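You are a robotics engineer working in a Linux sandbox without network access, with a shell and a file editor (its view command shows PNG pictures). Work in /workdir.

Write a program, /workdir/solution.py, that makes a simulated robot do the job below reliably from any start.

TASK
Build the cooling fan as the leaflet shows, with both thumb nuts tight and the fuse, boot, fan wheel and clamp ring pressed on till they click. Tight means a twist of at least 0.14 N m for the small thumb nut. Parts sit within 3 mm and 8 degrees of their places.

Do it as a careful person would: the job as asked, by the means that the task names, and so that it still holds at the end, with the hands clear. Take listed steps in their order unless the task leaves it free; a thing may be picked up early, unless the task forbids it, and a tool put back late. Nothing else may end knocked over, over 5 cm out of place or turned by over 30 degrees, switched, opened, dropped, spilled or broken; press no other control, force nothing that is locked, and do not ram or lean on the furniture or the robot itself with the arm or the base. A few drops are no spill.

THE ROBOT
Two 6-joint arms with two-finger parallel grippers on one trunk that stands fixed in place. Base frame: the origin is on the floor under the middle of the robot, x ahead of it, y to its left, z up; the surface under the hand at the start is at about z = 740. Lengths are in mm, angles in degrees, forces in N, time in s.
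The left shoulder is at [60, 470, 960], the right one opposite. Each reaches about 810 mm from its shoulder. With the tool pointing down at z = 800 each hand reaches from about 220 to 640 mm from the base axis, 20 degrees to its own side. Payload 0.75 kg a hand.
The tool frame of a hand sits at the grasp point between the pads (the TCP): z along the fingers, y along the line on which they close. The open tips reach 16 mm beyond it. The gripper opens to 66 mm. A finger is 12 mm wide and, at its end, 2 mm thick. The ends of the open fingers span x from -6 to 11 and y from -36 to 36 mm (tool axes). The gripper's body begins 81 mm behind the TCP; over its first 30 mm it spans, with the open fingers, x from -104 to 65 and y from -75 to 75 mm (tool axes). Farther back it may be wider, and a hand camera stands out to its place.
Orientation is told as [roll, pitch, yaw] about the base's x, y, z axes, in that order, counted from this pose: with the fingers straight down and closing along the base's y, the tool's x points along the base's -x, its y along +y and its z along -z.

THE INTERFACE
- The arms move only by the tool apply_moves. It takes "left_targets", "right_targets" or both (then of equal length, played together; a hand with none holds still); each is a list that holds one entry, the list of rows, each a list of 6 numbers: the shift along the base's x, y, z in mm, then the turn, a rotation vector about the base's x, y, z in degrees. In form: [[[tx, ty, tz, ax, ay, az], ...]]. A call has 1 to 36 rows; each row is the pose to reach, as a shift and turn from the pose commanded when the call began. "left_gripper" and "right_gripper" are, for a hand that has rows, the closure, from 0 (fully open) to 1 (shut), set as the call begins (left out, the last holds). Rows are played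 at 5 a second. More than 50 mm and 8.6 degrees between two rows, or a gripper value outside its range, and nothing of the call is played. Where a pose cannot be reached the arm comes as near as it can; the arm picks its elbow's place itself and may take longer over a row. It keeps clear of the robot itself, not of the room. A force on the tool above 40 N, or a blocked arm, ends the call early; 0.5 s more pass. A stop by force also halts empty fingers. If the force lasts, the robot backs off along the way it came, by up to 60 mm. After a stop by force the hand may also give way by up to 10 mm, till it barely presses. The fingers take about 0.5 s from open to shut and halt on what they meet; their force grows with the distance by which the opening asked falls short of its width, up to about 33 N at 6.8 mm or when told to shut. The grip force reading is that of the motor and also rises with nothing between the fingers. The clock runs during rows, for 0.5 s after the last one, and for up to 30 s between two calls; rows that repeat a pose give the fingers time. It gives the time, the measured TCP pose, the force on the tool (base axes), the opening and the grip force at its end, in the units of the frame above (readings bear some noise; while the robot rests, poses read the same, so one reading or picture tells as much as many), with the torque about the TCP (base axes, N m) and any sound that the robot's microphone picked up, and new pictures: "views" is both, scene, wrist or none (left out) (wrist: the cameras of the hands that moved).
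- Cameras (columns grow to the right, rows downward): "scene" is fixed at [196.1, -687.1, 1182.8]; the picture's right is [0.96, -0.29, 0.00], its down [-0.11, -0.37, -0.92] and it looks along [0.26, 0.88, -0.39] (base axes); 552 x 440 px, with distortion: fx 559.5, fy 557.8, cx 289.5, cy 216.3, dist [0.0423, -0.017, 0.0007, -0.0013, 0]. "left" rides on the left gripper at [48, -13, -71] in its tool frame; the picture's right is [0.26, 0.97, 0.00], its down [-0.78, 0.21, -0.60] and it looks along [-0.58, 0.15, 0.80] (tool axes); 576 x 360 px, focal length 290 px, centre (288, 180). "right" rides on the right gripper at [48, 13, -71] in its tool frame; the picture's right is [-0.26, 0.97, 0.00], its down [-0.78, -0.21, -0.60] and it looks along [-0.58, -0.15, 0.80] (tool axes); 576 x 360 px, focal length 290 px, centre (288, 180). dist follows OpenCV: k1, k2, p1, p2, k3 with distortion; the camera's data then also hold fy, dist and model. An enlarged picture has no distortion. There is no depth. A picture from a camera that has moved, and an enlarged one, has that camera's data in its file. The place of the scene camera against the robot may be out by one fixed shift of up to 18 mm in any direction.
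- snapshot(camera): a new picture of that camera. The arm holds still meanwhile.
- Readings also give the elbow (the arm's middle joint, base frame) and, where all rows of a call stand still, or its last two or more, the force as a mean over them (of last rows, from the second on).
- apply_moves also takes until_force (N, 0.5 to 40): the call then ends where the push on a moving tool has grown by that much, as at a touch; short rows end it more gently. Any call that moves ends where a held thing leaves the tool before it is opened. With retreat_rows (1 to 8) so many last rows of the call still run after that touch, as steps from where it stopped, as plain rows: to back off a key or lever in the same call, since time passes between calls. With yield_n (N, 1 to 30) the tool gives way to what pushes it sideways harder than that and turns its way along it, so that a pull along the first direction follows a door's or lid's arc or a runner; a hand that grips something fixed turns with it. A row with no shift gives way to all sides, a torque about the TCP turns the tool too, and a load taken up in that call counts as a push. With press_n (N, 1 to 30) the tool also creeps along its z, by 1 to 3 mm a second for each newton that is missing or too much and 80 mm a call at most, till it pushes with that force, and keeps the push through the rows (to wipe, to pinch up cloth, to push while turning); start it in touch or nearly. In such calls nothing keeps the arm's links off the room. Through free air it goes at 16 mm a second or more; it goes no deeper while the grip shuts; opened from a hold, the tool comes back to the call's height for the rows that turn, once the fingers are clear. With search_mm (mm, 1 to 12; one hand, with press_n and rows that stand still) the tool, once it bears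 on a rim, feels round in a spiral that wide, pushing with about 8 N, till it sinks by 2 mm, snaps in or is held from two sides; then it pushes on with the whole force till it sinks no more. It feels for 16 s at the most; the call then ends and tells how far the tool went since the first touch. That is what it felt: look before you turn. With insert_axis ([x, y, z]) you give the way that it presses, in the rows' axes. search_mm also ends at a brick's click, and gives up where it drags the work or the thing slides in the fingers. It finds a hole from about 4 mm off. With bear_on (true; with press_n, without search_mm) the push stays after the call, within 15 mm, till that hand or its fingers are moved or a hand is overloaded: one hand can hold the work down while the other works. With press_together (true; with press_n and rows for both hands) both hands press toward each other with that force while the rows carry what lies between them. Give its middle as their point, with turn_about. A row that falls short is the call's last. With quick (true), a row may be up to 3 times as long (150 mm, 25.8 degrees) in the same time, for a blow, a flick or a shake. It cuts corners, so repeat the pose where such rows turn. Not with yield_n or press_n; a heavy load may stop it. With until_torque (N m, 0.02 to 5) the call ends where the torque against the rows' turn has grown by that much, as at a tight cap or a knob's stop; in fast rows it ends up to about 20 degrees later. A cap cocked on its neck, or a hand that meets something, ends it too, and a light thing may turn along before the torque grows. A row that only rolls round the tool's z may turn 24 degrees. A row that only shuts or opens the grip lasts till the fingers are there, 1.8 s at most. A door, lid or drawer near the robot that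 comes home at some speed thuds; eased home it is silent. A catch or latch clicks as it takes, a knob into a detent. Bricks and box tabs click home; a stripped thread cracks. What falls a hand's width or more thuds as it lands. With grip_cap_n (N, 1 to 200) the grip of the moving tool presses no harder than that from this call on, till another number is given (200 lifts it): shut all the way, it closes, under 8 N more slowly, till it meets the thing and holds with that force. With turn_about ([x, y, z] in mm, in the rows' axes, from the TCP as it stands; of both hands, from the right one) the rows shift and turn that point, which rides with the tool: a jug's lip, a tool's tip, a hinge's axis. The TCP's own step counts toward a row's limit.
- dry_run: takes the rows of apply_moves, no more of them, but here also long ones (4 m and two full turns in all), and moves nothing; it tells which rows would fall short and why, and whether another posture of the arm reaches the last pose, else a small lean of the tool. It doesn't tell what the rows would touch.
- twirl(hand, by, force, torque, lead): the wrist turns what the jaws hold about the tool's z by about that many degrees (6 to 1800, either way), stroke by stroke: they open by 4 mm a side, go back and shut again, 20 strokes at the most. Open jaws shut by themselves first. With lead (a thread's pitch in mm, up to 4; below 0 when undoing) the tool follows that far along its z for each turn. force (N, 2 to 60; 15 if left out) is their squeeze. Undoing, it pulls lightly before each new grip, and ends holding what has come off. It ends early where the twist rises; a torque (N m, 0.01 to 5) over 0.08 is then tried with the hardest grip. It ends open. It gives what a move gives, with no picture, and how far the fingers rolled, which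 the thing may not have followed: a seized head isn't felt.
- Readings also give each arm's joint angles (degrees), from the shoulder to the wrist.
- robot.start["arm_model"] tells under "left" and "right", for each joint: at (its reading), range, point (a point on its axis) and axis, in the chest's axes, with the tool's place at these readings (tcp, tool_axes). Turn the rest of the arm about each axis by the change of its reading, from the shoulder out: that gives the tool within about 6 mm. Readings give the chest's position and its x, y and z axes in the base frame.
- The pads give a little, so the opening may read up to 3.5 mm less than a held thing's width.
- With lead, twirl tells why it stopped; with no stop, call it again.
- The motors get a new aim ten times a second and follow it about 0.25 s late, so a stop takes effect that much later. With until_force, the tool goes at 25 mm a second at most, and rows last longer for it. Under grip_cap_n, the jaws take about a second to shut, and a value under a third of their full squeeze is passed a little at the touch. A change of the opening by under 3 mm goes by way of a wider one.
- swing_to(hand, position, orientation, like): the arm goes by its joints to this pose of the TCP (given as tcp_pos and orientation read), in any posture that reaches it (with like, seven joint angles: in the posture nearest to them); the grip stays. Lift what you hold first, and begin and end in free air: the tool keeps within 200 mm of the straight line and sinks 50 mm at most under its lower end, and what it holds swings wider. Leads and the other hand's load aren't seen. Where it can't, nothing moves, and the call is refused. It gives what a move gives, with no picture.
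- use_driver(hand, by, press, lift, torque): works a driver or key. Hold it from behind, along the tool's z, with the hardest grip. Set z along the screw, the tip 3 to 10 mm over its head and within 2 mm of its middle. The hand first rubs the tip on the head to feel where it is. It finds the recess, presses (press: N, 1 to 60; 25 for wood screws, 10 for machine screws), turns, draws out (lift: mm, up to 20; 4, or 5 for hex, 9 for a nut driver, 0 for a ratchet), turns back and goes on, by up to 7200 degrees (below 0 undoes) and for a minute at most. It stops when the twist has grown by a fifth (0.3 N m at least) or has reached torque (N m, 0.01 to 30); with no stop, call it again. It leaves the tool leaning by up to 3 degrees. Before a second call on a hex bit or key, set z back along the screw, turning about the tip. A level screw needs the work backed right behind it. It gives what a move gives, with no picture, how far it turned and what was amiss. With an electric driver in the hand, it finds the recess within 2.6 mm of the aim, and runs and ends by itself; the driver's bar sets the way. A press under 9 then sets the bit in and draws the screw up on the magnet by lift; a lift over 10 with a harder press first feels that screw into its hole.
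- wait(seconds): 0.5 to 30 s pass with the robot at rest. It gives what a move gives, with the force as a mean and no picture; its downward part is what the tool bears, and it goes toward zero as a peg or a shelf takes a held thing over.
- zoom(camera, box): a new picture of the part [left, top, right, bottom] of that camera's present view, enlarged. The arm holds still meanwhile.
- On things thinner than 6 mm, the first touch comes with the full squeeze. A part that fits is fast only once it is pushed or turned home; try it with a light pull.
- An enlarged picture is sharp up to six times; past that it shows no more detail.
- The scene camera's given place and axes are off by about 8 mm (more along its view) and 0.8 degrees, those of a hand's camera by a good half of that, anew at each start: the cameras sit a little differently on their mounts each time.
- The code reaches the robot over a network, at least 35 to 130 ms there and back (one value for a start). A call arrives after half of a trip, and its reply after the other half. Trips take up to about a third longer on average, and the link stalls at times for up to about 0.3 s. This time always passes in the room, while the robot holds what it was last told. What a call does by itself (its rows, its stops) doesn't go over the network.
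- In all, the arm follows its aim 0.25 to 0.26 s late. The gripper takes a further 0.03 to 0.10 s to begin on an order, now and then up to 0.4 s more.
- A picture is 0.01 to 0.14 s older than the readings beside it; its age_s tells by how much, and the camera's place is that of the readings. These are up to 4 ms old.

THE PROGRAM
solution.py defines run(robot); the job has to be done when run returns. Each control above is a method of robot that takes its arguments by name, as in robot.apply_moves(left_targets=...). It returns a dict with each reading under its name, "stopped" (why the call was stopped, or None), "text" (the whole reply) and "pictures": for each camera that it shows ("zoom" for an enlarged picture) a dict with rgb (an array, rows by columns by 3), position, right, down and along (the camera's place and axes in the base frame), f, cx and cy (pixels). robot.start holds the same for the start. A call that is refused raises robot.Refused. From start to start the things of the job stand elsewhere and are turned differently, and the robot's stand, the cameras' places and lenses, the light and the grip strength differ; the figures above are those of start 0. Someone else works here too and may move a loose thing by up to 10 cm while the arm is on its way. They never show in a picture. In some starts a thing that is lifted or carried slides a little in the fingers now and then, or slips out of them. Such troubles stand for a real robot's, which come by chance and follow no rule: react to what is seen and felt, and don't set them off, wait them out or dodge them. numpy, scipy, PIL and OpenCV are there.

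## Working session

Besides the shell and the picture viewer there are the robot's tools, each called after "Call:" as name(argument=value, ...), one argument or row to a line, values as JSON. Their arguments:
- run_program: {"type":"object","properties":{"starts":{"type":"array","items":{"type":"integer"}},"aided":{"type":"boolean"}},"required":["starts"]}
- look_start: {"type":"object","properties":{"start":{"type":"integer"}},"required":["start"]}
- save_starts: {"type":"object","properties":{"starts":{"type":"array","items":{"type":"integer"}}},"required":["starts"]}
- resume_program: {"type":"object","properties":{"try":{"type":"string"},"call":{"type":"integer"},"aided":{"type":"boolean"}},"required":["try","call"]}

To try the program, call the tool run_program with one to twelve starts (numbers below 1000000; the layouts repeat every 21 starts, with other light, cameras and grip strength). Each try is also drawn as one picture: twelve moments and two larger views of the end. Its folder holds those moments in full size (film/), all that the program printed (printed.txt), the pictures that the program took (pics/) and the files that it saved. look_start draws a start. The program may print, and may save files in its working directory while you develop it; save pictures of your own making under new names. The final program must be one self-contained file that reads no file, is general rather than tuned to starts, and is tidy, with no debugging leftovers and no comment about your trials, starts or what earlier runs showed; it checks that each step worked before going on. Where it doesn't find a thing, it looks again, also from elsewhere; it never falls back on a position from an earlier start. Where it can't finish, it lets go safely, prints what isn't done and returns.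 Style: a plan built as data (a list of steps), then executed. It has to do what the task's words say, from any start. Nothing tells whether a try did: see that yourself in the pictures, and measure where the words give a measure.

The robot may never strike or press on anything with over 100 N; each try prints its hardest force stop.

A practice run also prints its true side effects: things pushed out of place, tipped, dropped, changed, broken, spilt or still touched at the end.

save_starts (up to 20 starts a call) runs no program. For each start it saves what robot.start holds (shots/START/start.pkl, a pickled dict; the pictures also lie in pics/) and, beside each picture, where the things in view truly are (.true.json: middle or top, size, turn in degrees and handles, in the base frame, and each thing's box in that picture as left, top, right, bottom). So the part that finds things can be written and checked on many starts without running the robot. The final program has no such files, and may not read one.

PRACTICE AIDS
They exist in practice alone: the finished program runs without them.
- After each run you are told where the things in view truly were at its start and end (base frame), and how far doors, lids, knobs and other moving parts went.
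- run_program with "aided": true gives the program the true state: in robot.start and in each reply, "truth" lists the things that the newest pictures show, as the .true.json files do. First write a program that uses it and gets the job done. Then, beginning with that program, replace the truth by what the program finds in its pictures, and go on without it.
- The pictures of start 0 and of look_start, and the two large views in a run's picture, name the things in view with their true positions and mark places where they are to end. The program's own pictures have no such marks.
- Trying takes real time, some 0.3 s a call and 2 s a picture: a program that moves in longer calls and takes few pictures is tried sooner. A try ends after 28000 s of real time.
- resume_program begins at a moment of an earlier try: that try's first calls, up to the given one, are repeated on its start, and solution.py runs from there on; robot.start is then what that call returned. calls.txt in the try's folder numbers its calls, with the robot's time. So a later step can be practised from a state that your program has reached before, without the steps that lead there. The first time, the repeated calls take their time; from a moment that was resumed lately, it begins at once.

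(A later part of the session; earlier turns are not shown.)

Call:
run_program(
  starts=[42,43,44,45,47,48,49,50,52,53,54,55],
  aided=true,
)

```text
start 42: the program ran to its end; ended at 80 s after 124 calls; force stops 0; side effects: none; picture: runs/032_start42/film.png
truly, at the start (base frame, mm): rubber grommet middle [341.0, 375.0, 745.0], turned -12.0 degrees; rubber grommet middle [273.0, 372.0, 745.0], turned -56.0 degrees; silver bearing bracket middle [404.0, 267.0, 758.0], turned -134.0 degrees; motor stator middle [570.0, 418.0, 765.0], turned -119.0 degrees; motor rotor middle [619.0, 202.0, 793.0], turned 175.0 degrees; nylon collar middle [487.0, 434.0, 744.0], turned 128.0 degrees; gold bearing bracket middle [406.0, 97.0, 762.0], turned 75.0 degrees; small thumb nut middle [326.0, -149.0, 749.0], turned -47.0 degrees; small thumb nut middle [587.0, -55.0, 761.0], turned -121.0 degrees; red thermal fuse middle [404.0, -228.0, 748.0], turned -15.0 degrees; blue terminal boot middle [613.0, 32.0, 760.0], turned 100.0 degrees; fan wheel middle [511.0, -193.0, 761.0], turned -176.0 degrees; clamp ring middle [300.0, -5.0, 744.0], turned 11.0 degrees; fan bracket middle [512.0, 110.0, 794.0], turned -90.0 degrees; fan job board middle [505.0, 110.0, 752.0], turned -90.0 degrees; fan leaflet middle [753.0, 138.0, 873.0], turned -90.0 degrees
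truly, at the end (base frame, mm): rubber grommet middle [341.0, 375.0, 745.0], turned -12.0 degrees; rubber grommet middle [273.0, 372.0, 745.0], turned -56.0 degrees; silver bearing bracket middle [404.0, 267.0, 758.0], turned -134.0 degrees; motor stator middle [570.0, 418.0, 765.0], turned -119.0 degrees; motor rotor middle [619.0, 202.0, 793.0], turned 175.0 degrees; nylon collar middle [487.0, 434.0, 744.0], turned 128.0 degrees; gold bearing bracket middle [406.0, 97.0, 762.0], turned 75.0 degrees; small thumb nut middle [326.0, -149.0, 749.0], turned -47.0 degrees; small thumb nut middle [587.0, -55.0, 761.0], turned -121.0 degrees; red thermal fuse middle [404.0, -228.0, 748.0], turned -15.0 degrees; blue terminal boot middle [613.0, 32.0, 760.0], turned 100.0 degrees; fan wheel middle [511.0, -193.0, 761.0], turned -176.0 degrees; clamp ring middle [300.0, -5.0, 744.0], turned 11.0 degrees; fan bracket middle [512.0, 110.0, 794.0], turned -90.0 degrees; fan job board middle [505.0, 110.0, 752.0], turned -90.0 degrees

start 43: the program ran to its end; ended at 77 s after 124 calls; force stops 0; side effects: none; picture: runs/032_start43/film.png
truly, at the start (base frame, mm): rubber grommet middle [438.0, 182.0, 757.0], turned -22.0 degrees; rubber grommet middle [407.0, 30.0, 748.0], turned -89.0 degrees; silver bearing bracket middle [482.0, 105.0, 758.0], turned -74.0 degrees; motor stator middle [582.0, 131.0, 772.0], turned 104.0 degrees; motor rotor middle [353.0, -96.0, 755.0], turned -88.0 degrees; nylon collar middle [517.0, 276.0, 744.0], turned -165.0 degrees; gold bearing bracket middle [405.0, 104.0, 758.0], turned 24.0 degrees; small thumb nut middle [439.0, -229.0, 761.0], turned -57.0 degrees; small thumb nut middle [429.0, -271.0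, 761.0], turned -95.0 degrees; red thermal fuse middle [364.0, -259.0, 748.0], turned 23.0 degrees; blue terminal boot middle [705.0, -256.0, 745.0], turned 95.0 degrees; fan wheel middle [480.0, -377.0, 760.0], turned -72.0 degrees; clamp ring middle [561.0, -176.0, 756.0], turned -48.0 degrees; fan bracket middle [562.0, -40.0, 794.0], turned -90.0 degrees; fan job board middle [555.0, -40.0, 752.0], turned -90.0 degrees
truly, at the end (base frame, mm): rubber grommet middle [438.0, 182.0, 757.0], turned -22.0 degrees; rubber grommet middle [407.0, 30.0, 748.0], turned -89.0 degrees; silver bearing bracket middle [482.0, 105.0, 758.0], turned -74.0 degrees; motor stator middle [582.0, 131.0, 772.0], turned 104.0 degrees; motor rotor middle [353.0, -96.0, 755.0], turned -88.0 degrees; nylon collar middle [517.0, 276.0, 744.0], turned -165.0 degrees; gold bearing bracket middle [405.0, 104.0, 758.0], turned 24.0 degrees; small thumb nut middle [439.0, -229.0, 761.0], turned -57.0 degrees; small thumb nut middle [429.0, -271.0, 761.0], turned -95.0 degrees; red thermal fuse middle [364.0, -259.0, 748.0], turned 23.0 degrees; blue terminal boot middle [705.0, -256.0, 745.0], turned 95.0 degrees; fan wheel middle [480.0, -377.0, 760.0], turned -72.0 degrees; clamp ring middle [561.0, -176.0, 756.0], turned -48.0 degrees; fan bracket middle [562.0, -40.0, 794.0], turned -90.0 degrees

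start 44: the program ran to its end; ended at 80 s after 124 calls; force stops 0; side effects: none; picture: runs/032_start44/film.png
truly, at the start (base frame, mm): rubber grommet middle [600.0, 209.0, 757.0], turned 4.0 degrees; rubber grommet middle [517.0, 204.0, 757.0], turned 82.0 degrees; silver bearing bracket middle [491.0, 2.0, 758.0], turned 12.0 degrees; motor stator middle [434.0, 82.0, 762.0], turned 85.0 degrees; motor rotor middle [654.0, 262.0, 781.0], turned -177.0 degrees; nylon collar middle [577.0, -184.0, 756.0], turned 27.0 degrees; gold bearing bracket middle [501.0, -71.0, 762.0], turned -105.0 degrees; small thumb nut middle [501.0, -365.0, 749.0], turned -30.0 degrees; small thumb nut middle [414.0, -55.0, 749.0], turned 85.0 degrees; red thermal fuse middle [612.0, -151.0, 760.0], turned 5.0 degrees; blue terminal boot middle [618.0, -345.0, 748.0], turned 157.0 degrees; fan wheel middle [502.0, -285.0, 772.0], turned -1.0 degrees; clamp ring middle [453.0, -172.0, 749.0], turned 86.0 degrees; fan bracket middle [612.0, -40.0, 794.0], turned -90.0 degrees; fan job board middle [605.0, -40.0, 752.0], turned -90.0 degrees
truly, at the end (base frame, mm): rubber grommet middle [600.0, 209.0, 757.0], turned 4.0 degrees; rubber grommet middle [517.0, 204.0, 757.0], turned 82.0 degrees; silver bearing bracket middle [491.0, 2.0, 758.0], turned 12.0 degrees; motor stator middle [434.0, 82.0, 762.0], turned 85.0 degrees; motor rotor middle [654.0, 262.0, 781.0], turned -177.0 degrees; nylon collar middle [577.0, -184.0, 756.0], turned 27.0 degrees; gold bearing bracket middle [501.0, -71.0, 762.0], turned -105.0 degrees; small thumb nut middle [501.0, -365.0, 749.0], turned -30.0 degrees; small thumb nut middle [414.0, -55.0, 749.0], turned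 85.0 degrees; red thermal fuse middle [612.0, -151.0, 760.0], turned 5.0 degrees; blue terminal boot middle [618.0, -345.0, 748.0], turned 157.0 degrees; fan wheel middle [502.0, -285.0, 772.0], turned -1.0 degrees; clamp ring middle [453.0, -172.0, 749.0], turned 86.0 degrees; fan bracket middle [612.0, -40.0, 794.0], turned -90.0 degrees

start 45: the program crashed; ended at 22 s after 18 calls; force stops 0; side effects: none; picture: runs/032_start45/film.png
truly, at the start (base frame, mm): rubber grommet middle [539.0, 274.0, 757.0], turned -32.0 degrees; rubber grommet middle [503.0, 449.0, 748.0], turned 1.0 degrees; silver bearing bracket middle [297.0, 394.0, 746.0], turned 106.0 degrees; motor stator middle [383.0, 301.0, 761.0], turned -13.0 degrees; motor rotor middle [625.0, 504.0, 755.0], turned -177.0 degrees; nylon collar middle [667.0, 226.0, 756.0], turned 32.0 degrees; gold bearing bracket middle [403.0, 191.0, 758.0], turned -31.0 degrees; small thumb nut middle [405.0, 131.0, 751.0], turned -102.0 degrees; small thumb nut middle [381.0, 76.0, 749.0], turned -15.0 degrees; red thermal fuse middle [593.0, -101.0, 760.0], turned -179.0 degrees; blue terminal boot middle [367.0, -106.0, 748.0], turned -95.0 degrees; fan wheel middle [597.0, -9.0, 773.0], turned -48.0 degrees; clamp ring middle [575.0, -171.0, 744.0], turned 74.0 degrees; fan bracket middle [562.0, 160.0, 794.0], turned -90.0 degrees; fan job board middle [555.0, 160.0, 752.0], turned -90.0 degrees
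truly, at the end (base frame, mm): rubber grommet middle [539.0, 274.0, 757.0], turned -32.0 degrees; rubber grommet middle [503.0, 449.0, 748.0], turned 1.0 degrees; silver bearing bracket middle [297.0, 394.0, 746.0], turned 106.0 degrees; motor stator middle [383.0, 301.0, 761.0], turned -13.0 degrees; motor rotor middle [625.0, 504.0, 755.0], turned -177.0 degrees; nylon collar middle [667.0, 226.0, 756.0], turned 32.0 degrees; gold bearing bracket middle [403.0, 191.0, 758.0], turned -31.0 degrees; small thumb nut middle [405.0, 131.0, 751.0], turned -102.0 degrees; small thumb nut middle [381.0, 76.0, 749.0], turned -15.0 degrees; red thermal fuse middle [593.0, -101.0, 760.0], turned -179.0 degrees; blue terminal boot middle [367.0, -106.0, 748.0], turned -95.0 degrees; fan wheel middle [597.0, -9.0, 773.0], turned -48.0 degrees; clamp ring middle [575.0, -171.0, 744.0], turned 74.0 degrees
Traceback (most recent call last):
  File "solution.py", line 1920, in run
    for a in w.arms: calibrate(w,a)
                     ~~~~~~~~~^^^^^
  File "solution.py", line 1513, in calibrate
    travel(world, arm, arm.joints_for(facing(arm, (0, 0, 80), swerve * arm.side, slope, distance)), FULL_WIDTH)
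    ~~~~~~^^^^^^^^^^^^^^^^^^^^^^^^^^^^^^^^^^^^^^^^^^^^^^^^^^^^^^^^^^^^^^^^^^^^^^^^^^^^^^^^^^^^^^^^^^^^^^^^^^^^^
  File "solution.py", line 1837, in <lambda>
    g=lambda *a,**k: w(f,*a,**k)
                     ~^^^^^^^^^^
  File "solution.py", line 1877, in _
    r=f(world,arm,goal,*a,**k); log('  travel',arm.name,goal.round(),r); return r
  File "solution.py", line 1258, in travel
    raise Trouble(f"the {arm.name} arm can't reach that far")
<run_path>.Trouble: the right arm can't reach that far

start 47: the program ran to its end; ended at 81 s after 124 calls; force stops 0; side effects: none; picture: runs/032_start47/film.png
truly, at the start (base frame, mm): rubber grommet middle [454.0, -57.0, 757.0], turned -126.0 degrees; rubber grommet middle [417.0, 360.0, 745.0], turned -168.0 degrees; silver bearing bracket middle [353.0, 50.0, 746.0], turned -111.0 degrees; motor stator middle [622.0, 220.0, 772.0], turned -90.0 degrees; motor rotor middle [642.0, 365.0, 755.0], turned -177.0 degrees; nylon collar middle [579.0, 321.0, 744.0], turned 98.0 degrees; gold bearing bracket middle [547.0, 134.0, 762.0], turned 42.0 degrees; small thumb nut middle [654.0, -106.0, 761.0], turned -156.0 degrees; small thumb nut middle [421.0, 137.0, 761.0], turned 82.0 degrees; red thermal fuse middle [540.0, -112.0, 760.0], turned 104.0 degrees; blue terminal boot middle [438.0, -292.0, 748.0], turned 107.0 degrees; fan wheel middle [620.0, -190.0, 772.0], turned -90.0 degrees; clamp ring middle [575.0, -280.0, 744.0], turned -180.0 degrees; fan bracket middle [562.0, 10.0, 794.0], turned -90.0 degrees; fan job board middle [555.0, 10.0, 752.0], turned -90.0 degrees
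truly, at the end (base frame, mm): rubber grommet middle [454.0, -57.0, 757.0], turned -126.0 degrees; rubber grommet middle [417.0, 360.0, 745.0], turned -168.0 degrees; silver bearing bracket middle [353.0, 50.0, 746.0], turned -111.0 degrees; motor stator middle [622.0, 220.0, 772.0], turned -90.0 degrees; motor rotor middle [642.0, 365.0, 755.0], turned -177.0 degrees; nylon collar middle [579.0, 321.0, 744.0], turned 98.0 degrees; gold bearing bracket middle [547.0, 134.0, 762.0], turned 42.0 degrees; small thumb nut middle [654.0, -106.0, 761.0], turned -156.0 degrees; small thumb nut middle [421.0, 137.0, 761.0], turned 82.0 degrees; red thermal fuse middle [540.0, -112.0, 760.0], turned 104.0 degrees; blue terminal boot middle [438.0, -292.0, 748.0], turned 107.0 degrees; fan wheel middle [620.0, -190.0, 772.0], turned -90.0 degrees; clamp ring middle [575.0, -280.0, 744.0], turned -180.0 degrees; fan bracket middle [562.0, 10.0, 794.0], turned -90.0 degrees; fan job board middle [555.0, 10.0, 752.0], turned -90.0 degrees

start 48: the program ran to its end; ended at 85 s after 124 calls; force stops 0; side effects: none; picture: runs/032_start48/film.png
truly, at the start (base frame, mm): rubber grommet middle [384.0, 135.0, 757.0], turned 1.0 degrees; rubber grommet middle [631.0, 280.0, 757.0], turned -101.0 degrees; silver bearing bracket middle [357.0, 231.0, 756.0], turned -170.0 degrees; motor stator middle [395.0, 370.0, 761.0], turned -101.0 degrees; motor rotor middle [349.0, 62.0, 781.0], turned -58.0 degrees; nylon collar middle [464.0, 210.0, 756.0], turned 95.0 degrees; gold bearing bracket middle [313.0, 190.0, 750.0], turned -175.0 degrees; small thumb nut middle [306.0, 119.0, 749.0], turned -46.0 degrees; small thumb nut middle [426.0, -214.0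, 761.0], turned -133.0 degrees; red thermal fuse middle [349.0, -58.0, 748.0], turned 156.0 degrees; blue terminal boot middle [406.0, 80.0, 760.0], turned 169.0 degrees; fan wheel middle [557.0, -251.0, 761.0], turned 105.0 degrees; clamp ring middle [580.0, -62.0, 756.0], turned 178.0 degrees; fan bracket middle [512.0, 60.0, 794.0], turned -90.0 degrees; fan job board middle [505.0, 60.0, 752.0], turned -90.0 degrees; fan leaflet middle [760.0, 147.0, 873.0], turned -91.0 degrees
truly, at the end (base frame, mm): rubber grommet middle [384.0, 135.0, 757.0], turned 1.0 degrees; rubber grommet middle [631.0, 280.0, 757.0], turned -101.0 degrees; silver bearing bracket middle [357.0, 231.0, 756.0], turned -170.0 degrees; motor stator middle [395.0, 370.0, 761.0], turned -101.0 degrees; motor rotor middle [349.0, 62.0, 781.0], turned -58.0 degrees; nylon collar middle [464.0, 210.0, 756.0], turned 95.0 degrees; gold bearing bracket middle [313.0, 190.0, 750.0], turned -175.0 degrees; small thumb nut middle [306.0, 119.0, 749.0], turned -46.0 degrees; small thumb nut middle [426.0, -214.0, 761.0], turned -133.0 degrees; red thermal fuse middle [349.0, -58.0, 748.0], turned 156.0 degrees; blue terminal boot middle [406.0, 80.0, 760.0], turned 169.0 degrees; fan wheel middle [557.0, -251.0, 761.0], turned 105.0 degrees; clamp ring middle [580.0, -62.0, 756.0], turned 178.0 degrees; fan bracket middle [512.0, 60.0, 794.0], turned -90.0 degrees

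start 49: the program ran to its end; ended at 76 s after 124 calls; force stops 0; side effects: none; picture: runs/032_start49/film.png
truly, at the start (base frame, mm): rubber grommet middle [442.0, 192.0, 757.0], turned 92.0 degrees; rubber grommet middle [485.0, 141.0, 757.0], turned 31.0 degrees; silver bearing bracket middle [605.0, 312.0, 754.0], turned 108.0 degrees; motor stator middle [399.0, 78.0, 762.0], turned 74.0 degrees; motor rotor middle [606.0, 220.0, 793.0], turned 97.0 degrees; nylon collar middle [333.0, -55.0, 744.0], turned -137.0 degrees; gold bearing bracket middle [436.0, -190.0, 762.0], turned 88.0 degrees; small thumb nut middle [507.0, -265.0, 761.0], turned 131.0 degrees; small thumb nut middle [477.0, -135.0, 761.0], turned -178.0 degrees; red thermal fuse middle [434.0, -267.0, 760.0], turned -176.0 degrees; blue terminal boot middle [579.0, -90.0, 760.0], turned -24.0 degrees; fan wheel middle [645.0, -252.0, 772.0], turned -126.0 degrees; clamp ring middle [320.0, 14.0, 744.0], turned 105.0 degrees; fan bracket middle [562.0, 10.0, 794.0], turned -90.0 degrees; fan job board middle [555.0, 10.0, 752.0], turned -90.0 degrees
truly, at the end (base frame, mm): rubber grommet middle [442.0, 192.0, 757.0], turned 92.0 degrees; rubber grommet middle [485.0, 141.0, 757.0], turned 31.0 degrees; silver bearing bracket middle [605.0, 312.0, 754.0], turned 108.0 degrees; motor stator middle [399.0, 78.0, 762.0], turned 74.0 degrees; motor rotor middle [606.0, 220.0, 793.0], turned 97.0 degrees; nylon collar middle [333.0, -55.0, 744.0], turned -137.0 degrees; gold bearing bracket middle [436.0, -190.0, 762.0], turned 88.0 degrees; small thumb nut middle [507.0, -265.0, 761.0], turned 131.0 degrees; small thumb nut middle [477.0, -135.0, 761.0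], turned -178.0 degrees; red thermal fuse middle [434.0, -267.0, 760.0], turned -176.0 degrees; blue terminal boot middle [579.0, -90.0, 760.0], turned -24.0 degrees; fan wheel middle [645.0, -252.0, 772.0], turned -126.0 degrees; clamp ring middle [320.0, 14.0, 744.0], turned 105.0 degrees; fan bracket middle [562.0, 10.0, 794.0], turned -90.0 degrees; fan job board middle [555.0, 10.0, 752.0], turned -90.0 degrees

start 50: the program ran to its end; ended at 83 s after 124 calls; force stops 0; side effects: none; picture: runs/032_start50/film.png
truly, at the start (base frame, mm): rubber grommet middle [407.0, -23.0, 757.0], turned -171.0 degrees; rubber grommet middle [619.0, 18.0, 757.0], turned -3.0 degrees; silver bearing bracket middle [371.0, 253.0, 758.0], turned -92.0 degrees; motor stator middle [489.0, 211.0, 770.0], turned -122.0 degrees; motor rotor middle [327.0, 123.0, 781.0], turned 159.0 degrees; nylon collar middle [308.0, 72.0, 744.0], turned 127.0 degrees; gold bearing bracket middle [324.0, 6.0, 750.0], turned -163.0 degrees; small thumb nut middle [396.0, 14.0, 761.0], turned -88.0 degrees; small thumb nut middle [337.0, -208.0, 749.0], turned 99.0 degrees; red thermal fuse middle [351.0, -124.0, 748.0], turned -12.0 degrees; blue terminal boot middle [430.0, -310.0, 748.0], turned -54.0 degrees; fan wheel middle [609.0, -244.0, 772.0], turned -84.0 degrees; clamp ring middle [398.0, -235.0, 756.0], turned -24.0 degrees; fan bracket middle [512.0, 10.0, 794.0], turned -90.0 degrees; fan job board middle [505.0, 10.0, 752.0], turned -90.0 degrees
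truly, at the end (base frame, mm): rubber grommet middle [407.0, -23.0, 757.0], turned -171.0 degrees; rubber grommet middle [619.0, 18.0, 757.0], turned -3.0 degrees; silver bearing bracket middle [371.0, 253.0, 758.0], turned -92.0 degrees; motor stator middle [489.0, 211.0, 770.0], turned -122.0 degrees; motor rotor middle [327.0, 123.0, 781.0], turned 159.0 degrees; nylon collar middle [308.0, 72.0, 744.0], turned 127.0 degrees; gold bearing bracket middle [324.0, 6.0, 750.0], turned -163.0 degrees; small thumb nut middle [396.0, 14.0, 761.0], turned -88.0 degrees; small thumb nut middle [337.0, -208.0, 749.0], turned 99.0 degrees; red thermal fuse middle [351.0, -124.0, 748.0], turned -12.0 degrees; blue terminal boot middle [430.0, -310.0, 748.0], turned -54.0 degrees; fan wheel middle [609.0, -244.0, 772.0], turned -84.0 degrees; clamp ring middle [398.0, -235.0, 756.0], turned -24.0 degrees; fan bracket middle [512.0, 10.0, 794.0], turned -90.0 degrees

start 52: the program ran to its end; ended at 92 s after 124 calls; force stops 0; side effects: none; picture: runs/032_start52/film.png
truly, at the start (base frame, mm): rubber grommet middle [295.0, -35.0, 745.0], turned -123.0 degrees; rubber grommet middle [464.0, 370.0, 745.0], turned 11.0 degrees; silver bearing bracket middle [331.0, 268.0, 752.0], turned -175.0 degrees; motor stator middle [474.0, 215.0, 770.0], turned -89.0 degrees; motor rotor middle [404.0, 316.0, 781.0], turned -127.0 degrees; nylon collar middle [557.0, 352.0, 744.0], turned 140.0 degrees; gold bearing bracket middle [404.0, -4.0, 762.0], turned 110.0 degrees; small thumb nut middle [615.0, 16.0, 761.0], turned 83.0 degrees; small thumb nut middle [444.0, -266.0, 761.0], turned -60.0 degrees; red thermal fuse middle [403.0, -137.0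, 760.0], turned 88.0 degrees; blue terminal boot middle [346.0, -273.0, 748.0], turned 39.0 degrees; fan wheel middle [570.0, -190.0, 772.0], turned -90.0 degrees; clamp ring middle [405.0, 115.0, 756.0], turned -161.0 degrees; fan bracket middle [512.0, 10.0, 794.0], turned -90.0 degrees; fan job board middle [505.0, 10.0, 752.0], turned -90.0 degrees
truly, at the end (base frame, mm): rubber grommet middle [295.0, -35.0, 745.0], turned -123.0 degrees; rubber grommet middle [464.0, 370.0, 745.0], turned 11.0 degrees; silver bearing bracket middle [331.0, 268.0, 752.0], turned -175.0 degrees; motor stator middle [474.0, 215.0, 770.0], turned -89.0 degrees; motor rotor middle [404.0, 316.0, 781.0], turned -127.0 degrees; nylon collar middle [557.0, 352.0, 744.0], turned 140.0 degrees; gold bearing bracket middle [404.0, -4.0, 762.0], turned 110.0 degrees; small thumb nut middle [615.0, 16.0, 761.0], turned 83.0 degrees; small thumb nut middle [444.0, -266.0, 761.0], turned -60.0 degrees; red thermal fuse middle [403.0, -137.0, 760.0], turned 88.0 degrees; blue terminal boot middle [346.0, -273.0, 748.0], turned 39.0 degrees; fan wheel middle [570.0, -190.0, 772.0], turned -90.0 degrees; clamp ring middle [405.0, 115.0, 756.0], turned -161.0 degrees; fan bracket middle [512.0, 10.0, 794.0], turned -90.0 degrees; fan job board middle [505.0, 10.0, 752.0], turned -90.0 degrees
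truly, parts that move: second window handle turns from 0 (shut) to 90 (open) degrees: 0 at the start, 0 to 0 on the way, 0 at the end

start 53: the program ran to its end; ended at 79 s after 124 calls; force stops 0; side effects: none; picture: runs/032_start53/film.png
truly, at the start (base frame, mm): rubber grommet middle [329.0, -99.0, 745.0], turned -116.0 degrees; rubber grommet middle [533.0, 208.0, 757.0], turned 72.0 degrees; silver bearing bracket middle [498.0, 317.0, 753.0], turned -85.0 degrees; motor stator middle [339.0, 230.0, 762.0], turned 86.0 degrees; motor rotor middle [479.0, -127.0, 793.0], turned -74.0 degrees; nylon collar middle [328.0, -8.0, 744.0], turned -99.0 degrees; gold bearing bracket middle [440.0, -274.0, 758.0], turned -55.0 degrees; small thumb nut middle [384.0, -321.0, 749.0], turned -162.0 degrees; small thumb nut middle [609.0, -47.0, 761.0], turned -72.0 degrees; red thermal fuse middle [398.0, -29.0, 760.0], turned -113.0 degrees; blue terminal boot middle [412.0, 55.0, 760.0], turned -76.0 degrees; fan wheel middle [570.0, -266.0, 772.0], turned 111.0 degrees; clamp ring middle [336.0, -46.0, 744.0], turned -133.0 degrees; fan bracket middle [512.0, 10.0, 794.0], turned -90.0 degrees; fan job board middle [505.0, 10.0, 752.0], turned -90.0 degrees
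truly, at the end (base frame, mm): rubber grommet middle [329.0, -99.0, 745.0], turned -116.0 degrees; rubber grommet middle [533.0, 208.0, 757.0], turned 72.0 degrees; silver bearing bracket middle [498.0, 317.0, 753.0], turned -85.0 degrees; motor stator middle [339.0, 230.0, 762.0], turned 86.0 degrees; motor rotor middle [479.0, -127.0, 793.0], turned -74.0 degrees; nylon collar middle [328.0, -8.0, 744.0], turned -99.0 degrees; gold bearing bracket middle [440.0, -274.0, 758.0], turned -55.0 degrees; small thumb nut middle [384.0, -321.0, 749.0], turned -162.0 degrees; small thumb nut middle [609.0, -47.0, 761.0], turned -72.0 degrees; red thermal fuse middle [398.0, -29.0, 760.0], turned -113.0 degrees; blue terminal boot middle [412.0, 55.0, 760.0], turned -76.0 degrees; fan wheel middle [570.0, -266.0, 772.0], turned 111.0 degrees; clamp ring middle [336.0, -46.0, 744.0], turned -133.0 degrees; fan bracket middle [512.0, 10.0, 794.0], turned -90.0 degrees

start 54: the program ran to its end; ended at 83 s after 124 calls; force stops 0; side effects: none; picture: runs/032_start54/film.png
truly, at the start (base frame, mm): rubber grommet middle [373.0, 172.0, 757.0], turned -76.0 degrees; rubber grommet middle [629.0, 206.0, 757.0], turned -29.0 degrees; silver bearing bracket middle [402.0, 312.0, 758.0], turned 76.0 degrees; motor stator middle [488.0, 361.0, 761.0], turned 90.0 degrees; motor rotor middle [510.0, -95.0, 793.0], turned -14.0 degrees; nylon collar middle [593.0, 383.0, 744.0], turned -156.0 degrees; gold bearing bracket middle [376.0, -169.0, 762.0], turned 89.0 degrees; small thumb nut middle [611.0, 48.0, 761.0], turned -24.0 degrees; small thumb nut middle [452.0, 178.0, 761.0], turned 72.0 degrees; red thermal fuse middle [412.0, -31.0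, 760.0], turned -105.0 degrees; blue terminal boot middle [448.0, -275.0, 748.0], turned -77.0 degrees; fan wheel middle [570.0, -207.0, 772.0], turned 166.0 degrees; clamp ring middle [578.0, -71.0, 756.0], turned -172.0 degrees; fan bracket middle [512.0, 60.0, 794.0], turned -90.0 degrees; fan job board middle [505.0, 60.0, 752.0], turned -90.0 degrees
truly, at the end (base frame, mm): rubber grommet middle [373.0, 172.0, 757.0], turned -76.0 degrees; rubber grommet middle [629.0, 206.0, 757.0], turned -29.0 degrees; silver bearing bracket middle [402.0, 312.0, 758.0], turned 76.0 degrees; motor stator middle [488.0, 361.0, 761.0], turned 90.0 degrees; motor rotor middle [510.0, -95.0, 793.0], turned -14.0 degrees; nylon collar middle [593.0, 383.0, 744.0], turned -156.0 degrees; gold bearing bracket middle [376.0, -169.0, 762.0], turned 89.0 degrees; small thumb nut middle [611.0, 48.0, 761.0], turned -24.0 degrees; small thumb nut middle [452.0, 178.0, 761.0], turned 72.0 degrees; red thermal fuse middle [412.0, -31.0, 760.0], turned -105.0 degrees; blue terminal boot middle [448.0, -275.0, 748.0], turned -77.0 degrees; fan wheel middle [570.0, -207.0, 772.0], turned 166.0 degrees; clamp ring middle [578.0, -71.0, 756.0], turned -172.0 degrees; fan bracket middle [512.0, 60.0, 794.0], turned -90.0 degrees

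start 55: the program ran to its end; ended at 84 s after 124 calls; force stops 0; side effects: none; picture: runs/032_start55/film.png
truly, at the start (base frame, mm): rubber grommet middle [407.0, 337.0, 757.0], turned 22.0 degrees; rubber grommet middle [615.0, 115.0, 757.0], turned -113.0 degrees; silver bearing bracket middle [334.0, 86.0, 753.0], turned 160.0 degrees; motor stator middle [595.0, 359.0, 762.0], turned -11.0 degrees; motor rotor middle [513.0, 289.0, 793.0], turned 165.0 degrees; nylon collar middle [614.0, 67.0, 756.0], turned 171.0 degrees; gold bearing bracket middle [423.0, -72.0, 762.0], turned -179.0 degrees; small thumb nut middle [371.0, 233.0, 761.0], turned -14.0 degrees; small thumb nut middle [392.0, 154.0, 761.0], turned 43.0 degrees; red thermal fuse middle [395.0, 11.0, 760.0], turned -154.0 degrees; blue terminal boot middle [527.0, -45.0, 760.0], turned 173.0 degrees; fan wheel middle [434.0, -167.0, 772.0], turned 73.0 degrees; clamp ring middle [315.0, 0.0, 744.0], turned 82.0 degrees; fan bracket middle [512.0, 60.0, 794.0], turned -90.0 degrees; fan job board middle [505.0, 60.0, 752.0], turned -90.0 degrees; fan leaflet middle [775.0, 112.0, 873.0], turned -88.0 degrees
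truly, at the end (base frame, mm): rubber grommet middle [407.0, 337.0, 757.0], turned 22.0 degrees; rubber grommet middle [615.0, 115.0, 757.0], turned -113.0 degrees; silver bearing bracket middle [334.0, 86.0, 753.0], turned 160.0 degrees; motor stator middle [595.0, 359.0, 762.0], turned -11.0 degrees; motor rotor middle [513.0, 289.0, 793.0], turned 165.0 degrees; nylon collar middle [614.0, 67.0, 756.0], turned 171.0 degrees; gold bearing bracket middle [423.0, -72.0, 762.0], turned -179.0 degrees; small thumb nut middle [371.0, 233.0, 761.0], turned -14.0 degrees; small thumb nut middle [392.0, 154.0, 761.0], turned 43.0 degrees; red thermal fuse middle [395.0, 11.0, 760.0], turned -154.0 degrees; blue terminal boot middle [527.0, -45.0, 760.0], turned 173.0 degrees; fan wheel middle [434.0, -167.0, 772.0], turned 73.0 degrees; clamp ring middle [315.0, 0.0, 744.0], turned 82.0 degrees; fan bracket middle [512.0, 60.0, 794.0], turned -90.0 degrees; fan job board middle [505.0, 60.0, 752.0], turned -90.0 degrees
```

Call:
run_program(
  starts=[56,57,58,59,60,61,62,51],
  aided=true,
)

```text
start 56: the program ran to its end; ended at 84 s after 124 calls; force stops 0; side effects: none; picture: runs/033_start56/film.png
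truly, at the start (base frame, mm): rubber grommet middle [369.0, 11.0, 745.0], turned 7.0 degrees; rubber grommet middle [374.0, 223.0, 745.0], turned -23.0 degrees; silver bearing bracket middle [459.0, 214.0, 758.0], turned 59.0 degrees; motor stator middle [635.0, 255.0, 772.0], turned -5.0 degrees; motor rotor middle [566.0, 135.0, 793.0], turned 24.0 degrees; nylon collar middle [509.0, 120.0, 756.0], turned 167.0 degrees; gold bearing bracket middle [359.0, -80.0, 750.0], turned -20.0 degrees; small thumb nut middle [397.0, -189.0, 750.0], turned 110.0 degrees; small thumb nut middle [423.0, 5.0, 761.0], turned -97.0 degrees; red thermal fuse middle [459.0, -299.0, 748.0], turned 63.0 degrees; blue terminal boot middle [474.0, -293.0, 745.0], turned -4.0 degrees; fan wheel middle [620.0, -213.0, 772.0], turned 119.0 degrees; clamp ring middle [358.0, 167.0, 744.0], turned 158.0 degrees; fan bracket middle [562.0, 10.0, 794.0], turned -90.0 degrees; fan job board middle [555.0, 10.0, 752.0], turned -90.0 degrees
truly, at the end (base frame, mm): rubber grommet middle [369.0, 11.0, 745.0], turned 7.0 degrees; rubber grommet middle [374.0, 223.0, 745.0], turned -23.0 degrees; silver bearing bracket middle [459.0, 214.0, 758.0], turned 59.0 degrees; motor stator middle [635.0, 255.0, 772.0], turned -5.0 degrees; motor rotor middle [566.0, 135.0, 793.0], turned 24.0 degrees; nylon collar middle [509.0, 120.0, 756.0], turned 167.0 degrees; gold bearing bracket middle [359.0, -80.0, 750.0], turned -20.0 degrees; small thumb nut middle [397.0, -189.0, 750.0], turned 110.0 degrees; small thumb nut middle [423.0, 5.0, 761.0], turned -97.0 degrees; red thermal fuse middle [459.0, -299.0, 748.0], turned 63.0 degrees; blue terminal boot middle [474.0, -293.0, 745.0], turned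 -4.0 degrees; fan wheel middle [620.0, -213.0, 772.0], turned 119.0 degrees; clamp ring middle [358.0, 167.0, 744.0], turned 158.0 degrees; fan bracket middle [562.0, 10.0, 794.0], turned -90.0 degrees; fan job board middle [555.0, 10.0, 752.0], turned -90.0 degrees

start 57: the program ran to its end; ended at 92 s after 127 calls; force stops 0; side effects: none; picture: runs/033_start57/film.png
truly, at the start (base frame, mm): rubber grommet middle [366.0, -24.0, 757.0], turned -45.0 degrees; rubber grommet middle [317.0, 223.0, 745.0], turned 33.0 degrees; silver bearing bracket middle [487.0, 341.0, 746.0], turned 67.0 degrees; motor stator middle [390.0, 89.0, 770.0], turned 103.0 degrees; motor rotor middle [331.0, 172.0, 781.0], turned 72.0 degrees; nylon collar middle [519.0, -174.0, 756.0], turned -170.0 degrees; gold bearing bracket middle [365.0, -109.0, 758.0], turned 173.0 degrees; small thumb nut middle [624.0, 48.0, 761.0], turned -136.0 degrees; small thumb nut middle [610.0, -160.0, 761.0], turned -116.0 degrees; red thermal fuse middle [356.0, -204.0, 745.0], turned 1.0 degrees; blue terminal boot middle [479.0, -325.0, 748.0], turned 26.0 degrees; fan wheel middle [581.0, -284.0, 769.0], turned 65.0 degrees; clamp ring middle [406.0, -168.0, 756.0], turned -16.0 degrees; fan bracket middle [512.0, 10.0, 794.0], turned -90.0 degrees; fan job board middle [505.0, 10.0, 752.0], turned -90.0 degrees
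truly, at the end (base frame, mm): rubber grommet middle [366.0, -24.0, 757.0], turned -45.0 degrees; rubber grommet middle [317.0, 223.0, 745.0], turned 33.0 degrees; silver bearing bracket middle [487.0, 341.0, 746.0], turned 67.0 degrees; motor stator middle [390.0, 89.0, 770.0], turned 103.0 degrees; motor rotor middle [331.0, 172.0, 781.0], turned 72.0 degrees; nylon collar middle [519.0, -174.0, 756.0], turned -170.0 degrees; gold bearing bracket middle [365.0, -109.0, 758.0], turned 173.0 degrees; small thumb nut middle [624.0, 48.0, 761.0], turned -136.0 degrees; small thumb nut middle [610.0, -160.0, 761.0], turned -116.0 degrees; red thermal fuse middle [356.0, -204.0, 745.0], turned 1.0 degrees; blue terminal boot middle [479.0, -325.0, 748.0], turned 26.0 degrees; fan wheel middle [581.0, -284.0, 769.0], turned 65.0 degrees; clamp ring middle [406.0, -168.0, 756.0], turned -16.0 degrees; fan bracket middle [512.0, 10.0, 794.0], turned -90.0 degrees; fan job board middle [505.0, 10.0, 752.0], turned -90.0 degrees

start 58: the program ran to its end; ended at 83 s after 124 calls; force stops 0; side effects: none; picture: runs/033_start58/film.png
truly, at the start (base frame, mm): rubber grommet middle [424.0, 30.0, 757.0], turned 111.0 degrees; rubber grommet middle [474.0, 252.0, 757.0], turned -79.0 degrees; silver bearing bracket middle [344.0, 308.0, 746.0], turned 84.0 degrees; motor stator middle [646.0, 398.0, 770.0], turned -90.0 degrees; motor rotor middle [653.0, -23.0, 793.0], turned 131.0 degrees; nylon collar middle [436.0, 175.0, 756.0], turned 59.0 degrees; gold bearing bracket middle [387.0, 48.0, 750.0], turned -93.0 degrees; small thumb nut middle [604.0, -185.0, 749.0], turned 79.0 degrees; small thumb nut middle [500.0, -23.0, 761.0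], turned 83.0 degrees; red thermal fuse middle [472.0, 144.0, 760.0], turned -14.0 degrees; blue terminal boot middle [660.0, 140.0, 760.0], turned -84.0 degrees; fan wheel middle [515.0, -197.0, 761.0], turned 179.0 degrees; clamp ring middle [345.0, -112.0, 744.0], turned 65.0 degrees; fan bracket middle [562.0, 110.0, 794.0], turned -90.0 degrees; fan job board middle [555.0, 110.0, 752.0], turned -90.0 degrees
truly, at the end (base frame, mm): rubber grommet middle [424.0, 30.0, 757.0], turned 111.0 degrees; rubber grommet middle [474.0, 252.0, 757.0], turned -79.0 degrees; silver bearing bracket middle [344.0, 308.0, 746.0], turned 84.0 degrees; motor stator middle [646.0, 398.0, 770.0], turned -90.0 degrees; motor rotor middle [653.0, -23.0, 793.0], turned 131.0 degrees; nylon collar middle [436.0, 175.0, 756.0], turned 59.0 degrees; gold bearing bracket middle [387.0, 48.0, 750.0], turned -93.0 degrees; small thumb nut middle [604.0, -185.0, 749.0], turned 79.0 degrees; small thumb nut middle [500.0, -23.0, 761.0], turned 83.0 degrees; red thermal fuse middle [472.0, 144.0, 760.0], turned -14.0 degrees; blue terminal boot middle [660.0, 140.0, 760.0], turned -84.0 degrees; fan wheel middle [515.0, -197.0, 761.0], turned 179.0 degrees; clamp ring middle [345.0, -112.0, 744.0], turned 65.0 degrees

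start 59: the program ran to its end; ended at 80 s after 124 calls; force stops 0; side effects: none; picture: runs/033_start59/film.png
truly, at the start (base frame, mm): rubber grommet middle [443.0, 318.0, 757.0], turned 86.0 degrees; rubber grommet middle [545.0, 209.0, 757.0], turned -6.0 degrees; silver bearing bracket middle [548.0, 400.0, 756.0], turned -72.0 degrees; motor stator middle [587.0, 280.0, 772.0], turned -155.0 degrees; motor rotor middle [340.0, 302.0, 781.0], turned 117.0 degrees; nylon collar middle [258.0, 128.0, 744.0], turned -51.0 degrees; gold bearing bracket middle [375.0, -21.0, 762.0], turned 102.0 degrees; small thumb nut middle [366.0, 72.0, 761.0], turned -52.0 degrees; small thumb nut middle [319.0, 167.0, 749.0], turned 28.0 degrees; red thermal fuse middle [411.0, 114.0, 760.0], turned 174.0 degrees; blue terminal boot middle [320.0, -43.0, 748.0], turned 163.0 degrees; fan wheel middle [591.0, -144.0, 772.0], turned 35.0 degrees; clamp ring middle [380.0, -179.0, 750.0], turned 22.0 degrees; fan bracket middle [512.0, 110.0, 794.0], turned -90.0 degrees; fan job board middle [505.0, 110.0, 752.0], turned -90.0 degrees; fan leaflet middle [750.0, 150.0, 873.0], turned -90.0 degrees
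truly, at the end (base frame, mm): rubber grommet middle [443.0, 318.0, 757.0], turned 86.0 degrees; rubber grommet middle [545.0, 209.0, 757.0], turned -6.0 degrees; silver bearing bracket middle [548.0, 400.0, 756.0], turned -72.0 degrees; motor stator middle [587.0, 280.0, 772.0], turned -155.0 degrees; motor rotor middle [340.0, 302.0, 781.0], turned 117.0 degrees; nylon collar middle [258.0, 128.0, 744.0], turned -51.0 degrees; gold bearing bracket middle [375.0, -21.0, 762.0], turned 102.0 degrees; small thumb nut middle [366.0, 72.0, 761.0], turned -52.0 degrees; small thumb nut middle [319.0, 167.0, 749.0], turned 28.0 degrees; red thermal fuse middle [411.0, 114.0, 760.0], turned 174.0 degrees; blue terminal boot middle [320.0, -43.0, 748.0], turned 163.0 degrees; fan wheel middle [591.0, -144.0, 772.0], turned 35.0 degrees; clamp ring middle [380.0, -179.0, 750.0], turned 22.0 degrees; fan bracket middle [512.0, 110.0, 794.0], turned -90.0 degrees
truly, parts that move: second window handle turns from 0 (shut) to 90 (open) degrees: 0 at the start, 0 to 0 on the way, 0 at the end

start 60: the program crashed; ended at 24 s after 18 calls; force stops 0; side effects: none; picture: runs/033_start60/film.png
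truly, at the start (base frame, mm): rubber grommet middle [491.0, 205.0, 757.0], turned 35.0 degrees; rubber grommet middle [637.0, 250.0, 757.0], turned 157.0 degrees; silver bearing bracket middle [594.0, 378.0, 758.0], turned 35.0 degrees; motor stator middle [415.0, 220.0, 758.0], turned -83.0 degrees; motor rotor middle [398.0, 319.0, 755.0], turned -87.0 degrees; nylon collar middle [419.0, -41.0, 744.0], turned -16.0 degrees; gold bearing bracket middle [514.0, 23.0, 762.0], turned 91.0 degrees; small thumb nut middle [419.0, 138.0, 749.0], turned -153.0 degrees; small thumb nut middle [620.0, -139.0, 761.0], turned 2.0 degrees; red thermal fuse middle [457.0, 149.0, 748.0], turned 32.0 degrees; blue terminal boot middle [521.0, 82.0, 760.0], turned -142.0 degrees; fan wheel middle [727.0, -145.0, 772.0], turned 21.0 degrees; clamp ring middle [357.0, -35.0, 744.0], turned -49.0 degrees; fan bracket middle [612.0, 110.0, 794.0], turned -90.0 degrees; fan job board middle [605.0, 110.0, 752.0], turned -90.0 degrees
truly, at the end (base frame, mm): rubber grommet middle [491.0, 205.0, 757.0], turned 35.0 degrees; rubber grommet middle [637.0, 250.0, 757.0], turned 157.0 degrees; silver bearing bracket middle [594.0, 378.0, 758.0], turned 35.0 degrees; motor stator middle [415.0, 220.0, 758.0], turned -83.0 degrees; motor rotor middle [398.0, 319.0, 755.0], turned -87.0 degrees; nylon collar middle [419.0, -41.0, 744.0], turned -16.0 degrees; gold bearing bracket middle [514.0, 23.0, 762.0], turned 91.0 degrees; small thumb nut middle [419.0, 138.0, 749.0], turned -153.0 degrees; small thumb nut middle [620.0, -139.0, 761.0], turned 2.0 degrees; red thermal fuse middle [457.0, 149.0, 748.0], turned 32.0 degrees; blue terminal boot middle [521.0, 82.0, 760.0], turned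 -142.0 degrees; fan wheel middle [727.0, -145.0, 772.0], turned 21.0 degrees; clamp ring middle [357.0, -35.0, 744.0], turned -49.0 degrees
Traceback (most recent call last):
  File "solution.py", line 1920, in run
    for a in w.arms: calibrate(w,a)
                     ~~~~~~~~~^^^^^
  File "solution.py", line 1513, in calibrate
    travel(world, arm, arm.joints_for(facing(arm, (0, 0, 80), swerve * arm.side, slope, distance)), FULL_WIDTH)
    ~~~~~~^^^^^^^^^^^^^^^^^^^^^^^^^^^^^^^^^^^^^^^^^^^^^^^^^^^^^^^^^^^^^^^^^^^^^^^^^^^^^^^^^^^^^^^^^^^^^^^^^^^^^
  File "solution.py", line 1837, in <lambda>
    g=lambda *a,**k: w(f,*a,**k)
                     ~^^^^^^^^^^
  File "solution.py", line 1877, in _
    r=f(world,arm,goal,*a,**k); log('  travel',arm.name,goal.round(),r); return r
  File "solution.py", line 1258, in travel
    raise Trouble(f"the {arm.name} arm can't reach that far")
<run_path>.Trouble: the right arm can't reach that far

start 61: the program ran to its end; ended at 82 s after 124 calls; force stops 0; side effects: none; picture: runs/033_start61/film.png
truly, at the start (base frame, mm): rubber grommet middle [426.0, 349.0, 745.0], turned -114.0 degrees; rubber grommet middle [325.0, 14.0, 745.0], turned -163.0 degrees; silver bearing bracket middle [496.0, 234.0, 758.0], turned 27.0 degrees; motor stator middle [512.0, 363.0, 762.0], turned -45.0 degrees; motor rotor middle [446.0, -87.0, 793.0], turned -14.0 degrees; nylon collar middle [319.0, 272.0, 744.0], turned 123.0 degrees; gold bearing bracket middle [514.0, -245.0, 750.0], turned 4.0 degrees; small thumb nut middle [425.0, -200.0, 761.0], turned -174.0 degrees; small thumb nut middle [663.0, 62.0, 761.0], turned -38.0 degrees; red thermal fuse middle [403.0, 19.0, 748.0], turned 64.0 degrees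; blue terminal boot middle [566.0, -61.0, 760.0], turned 143.0 degrees; fan wheel middle [355.0, -83.0, 760.0], turned -86.0 degrees; clamp ring middle [569.0, 188.0, 756.0], turned 81.0 degrees; fan bracket middle [562.0, 60.0, 794.0], turned -90.0 degrees; fan job board middle [555.0, 60.0, 752.0], turned -90.0 degrees
truly, at the end (base frame, mm): rubber grommet middle [426.0, 349.0, 745.0], turned -114.0 degrees; rubber grommet middle [325.0, 14.0, 745.0], turned -163.0 degrees; silver bearing bracket middle [496.0, 234.0, 758.0], turned 27.0 degrees; motor stator middle [512.0, 363.0, 762.0], turned -45.0 degrees; motor rotor middle [446.0, -87.0, 793.0], turned -14.0 degrees; nylon collar middle [319.0, 272.0, 744.0], turned 123.0 degrees; gold bearing bracket middle [514.0, -245.0, 750.0], turned 4.0 degrees; small thumb nut middle [425.0, -200.0, 761.0], turned -174.0 degrees; small thumb nut middle [663.0, 62.0, 761.0], turned -38.0 degrees; red thermal fuse middle [403.0, 19.0, 748.0], turned 64.0 degrees; blue terminal boot middle [566.0, -61.0, 760.0], turned 143.0 degrees; fan wheel middle [355.0, -83.0, 760.0], turned -86.0 degrees; clamp ring middle [569.0, 188.0, 756.0], turned 81.0 degrees; fan bracket middle [562.0, 60.0, 794.0], turned -90.0 degrees; fan job board middle [555.0, 60.0, 752.0], turned -90.0 degrees

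start 62: the program ran to its end; ended at 87 s after 124 calls; force stops 0; side effects: none; picture: runs/033_start62/film.png
truly, at the start (base frame, mm): rubber grommet middle [515.0, 136.0, 757.0], turned -22.0 degrees; rubber grommet middle [387.0, 147.0, 745.0], turned -91.0 degrees; silver bearing bracket middle [444.0, -61.0, 758.0], turned -78.0 degrees; motor stator middle [374.0, 270.0, 758.0], turned -112.0 degrees; motor rotor middle [506.0, -161.0, 793.0], turned 24.0 degrees; nylon collar middle [591.0, 65.0, 756.0], turned -157.0 degrees; gold bearing bracket middle [366.0, -139.0, 750.0], turned 166.0 degrees; small thumb nut middle [362.0, -185.0, 749.0], turned 85.0 degrees; small thumb nut middle [360.0, 0.0, 749.0], turned -52.0 degrees; red thermal fuse middle [554.0, -208.0, 760.0], turned -90.0 degrees; blue terminal boot middle [407.0, -238.0, 748.0], turned -97.0 degrees; fan wheel middle [600.0, -316.0, 772.0], turned 12.0 degrees; clamp ring middle [401.0, -181.0, 749.0], turned -96.0 degrees; fan bracket middle [562.0, -40.0, 794.0], turned -90.0 degrees; fan job board middle [555.0, -40.0, 752.0], turned -90.0 degrees
truly, at the end (base frame, mm): rubber grommet middle [515.0, 136.0, 757.0], turned -22.0 degrees; rubber grommet middle [387.0, 147.0, 745.0], turned -91.0 degrees; silver bearing bracket middle [444.0, -61.0, 758.0], turned -78.0 degrees; motor stator middle [374.0, 270.0, 758.0], turned -112.0 degrees; motor rotor middle [506.0, -161.0, 793.0], turned 24.0 degrees; nylon collar middle [591.0, 65.0, 756.0], turned -157.0 degrees; gold bearing bracket middle [366.0, -139.0, 750.0], turned 166.0 degrees; small thumb nut middle [362.0, -185.0, 749.0], turned 85.0 degrees; small thumb nut middle [360.0, 0.0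, 749.0], turned -52.0 degrees; red thermal fuse middle [554.0, -208.0, 760.0], turned -90.0 degrees; blue terminal boot middle [407.0, -238.0, 748.0], turned -97.0 degrees; fan wheel middle [600.0, -316.0, 772.0], turned 12.0 degrees; clamp ring middle [401.0, -181.0, 749.0], turned -96.0 degrees

start 51: the program ran to its end; ended at 79 s after 124 calls; force stops 0; side effects: none; picture: runs/033_start51/film.png
truly, at the start (base frame, mm): rubber grommet middle [482.0, 81.0, 757.0], turned 100.0 degrees; rubber grommet middle [672.0, 180.0, 757.0], turned -156.0 degrees; silver bearing bracket middle [529.0, 294.0, 746.0], turned -104.0 degrees; motor stator middle [371.0, 245.0, 758.0], turned -18.0 degrees; motor rotor middle [390.0, 150.0, 781.0], turned -38.0 degrees; nylon collar middle [555.0, 134.0, 756.0], turned -74.0 degrees; gold bearing bracket middle [393.0, -330.0, 749.0], turned -107.0 degrees; small thumb nut middle [458.0, -378.0, 749.0], turned -140.0 degrees; small thumb nut middle [515.0, -328.0, 751.0], turned 56.0 degrees; red thermal fuse middle [447.0, -328.0, 748.0], turned 2.0 degrees; blue terminal boot middle [416.0, -252.0, 760.0], turned 104.0 degrees; fan wheel middle [629.0, -311.0, 772.0], turned -115.0 degrees; clamp ring middle [449.0, 90.0, 756.0], turned 80.0 degrees; fan bracket middle [562.0, -40.0, 794.0], turned -90.0 degrees; fan job board middle [555.0, -40.0, 752.0], turned -90.0 degrees
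truly, at the end (base frame, mm): rubber grommet middle [482.0, 81.0, 757.0], turned 100.0 degrees; rubber grommet middle [672.0, 180.0, 757.0], turned -156.0 degrees; silver bearing bracket middle [529.0, 294.0, 746.0], turned -104.0 degrees; motor stator middle [371.0, 245.0, 758.0], turned -18.0 degrees; motor rotor middle [390.0, 150.0, 781.0], turned -38.0 degrees; nylon collar middle [555.0, 134.0, 756.0], turned -74.0 degrees; gold bearing bracket middle [393.0, -330.0, 749.0], turned -107.0 degrees; small thumb nut middle [458.0, -378.0, 749.0], turned -140.0 degrees; small thumb nut middle [515.0, -328.0, 751.0], turned 56.0 degrees; red thermal fuse middle [447.0, -328.0, 748.0], turned 2.0 degrees; blue terminal boot middle [416.0, -252.0, 760.0], turned 104.0 degrees; fan wheel middle [629.0, -311.0, 772.0], turned -115.0 degrees; clamp ring middle [449.0, 90.0, 756.0], turned 80.0 degrees; fan bracket middle [562.0, -40.0, 794.0], turned -90.0 degrees; fan job board middle [555.0, -40.0, 752.0], turned -90.0 degrees
```

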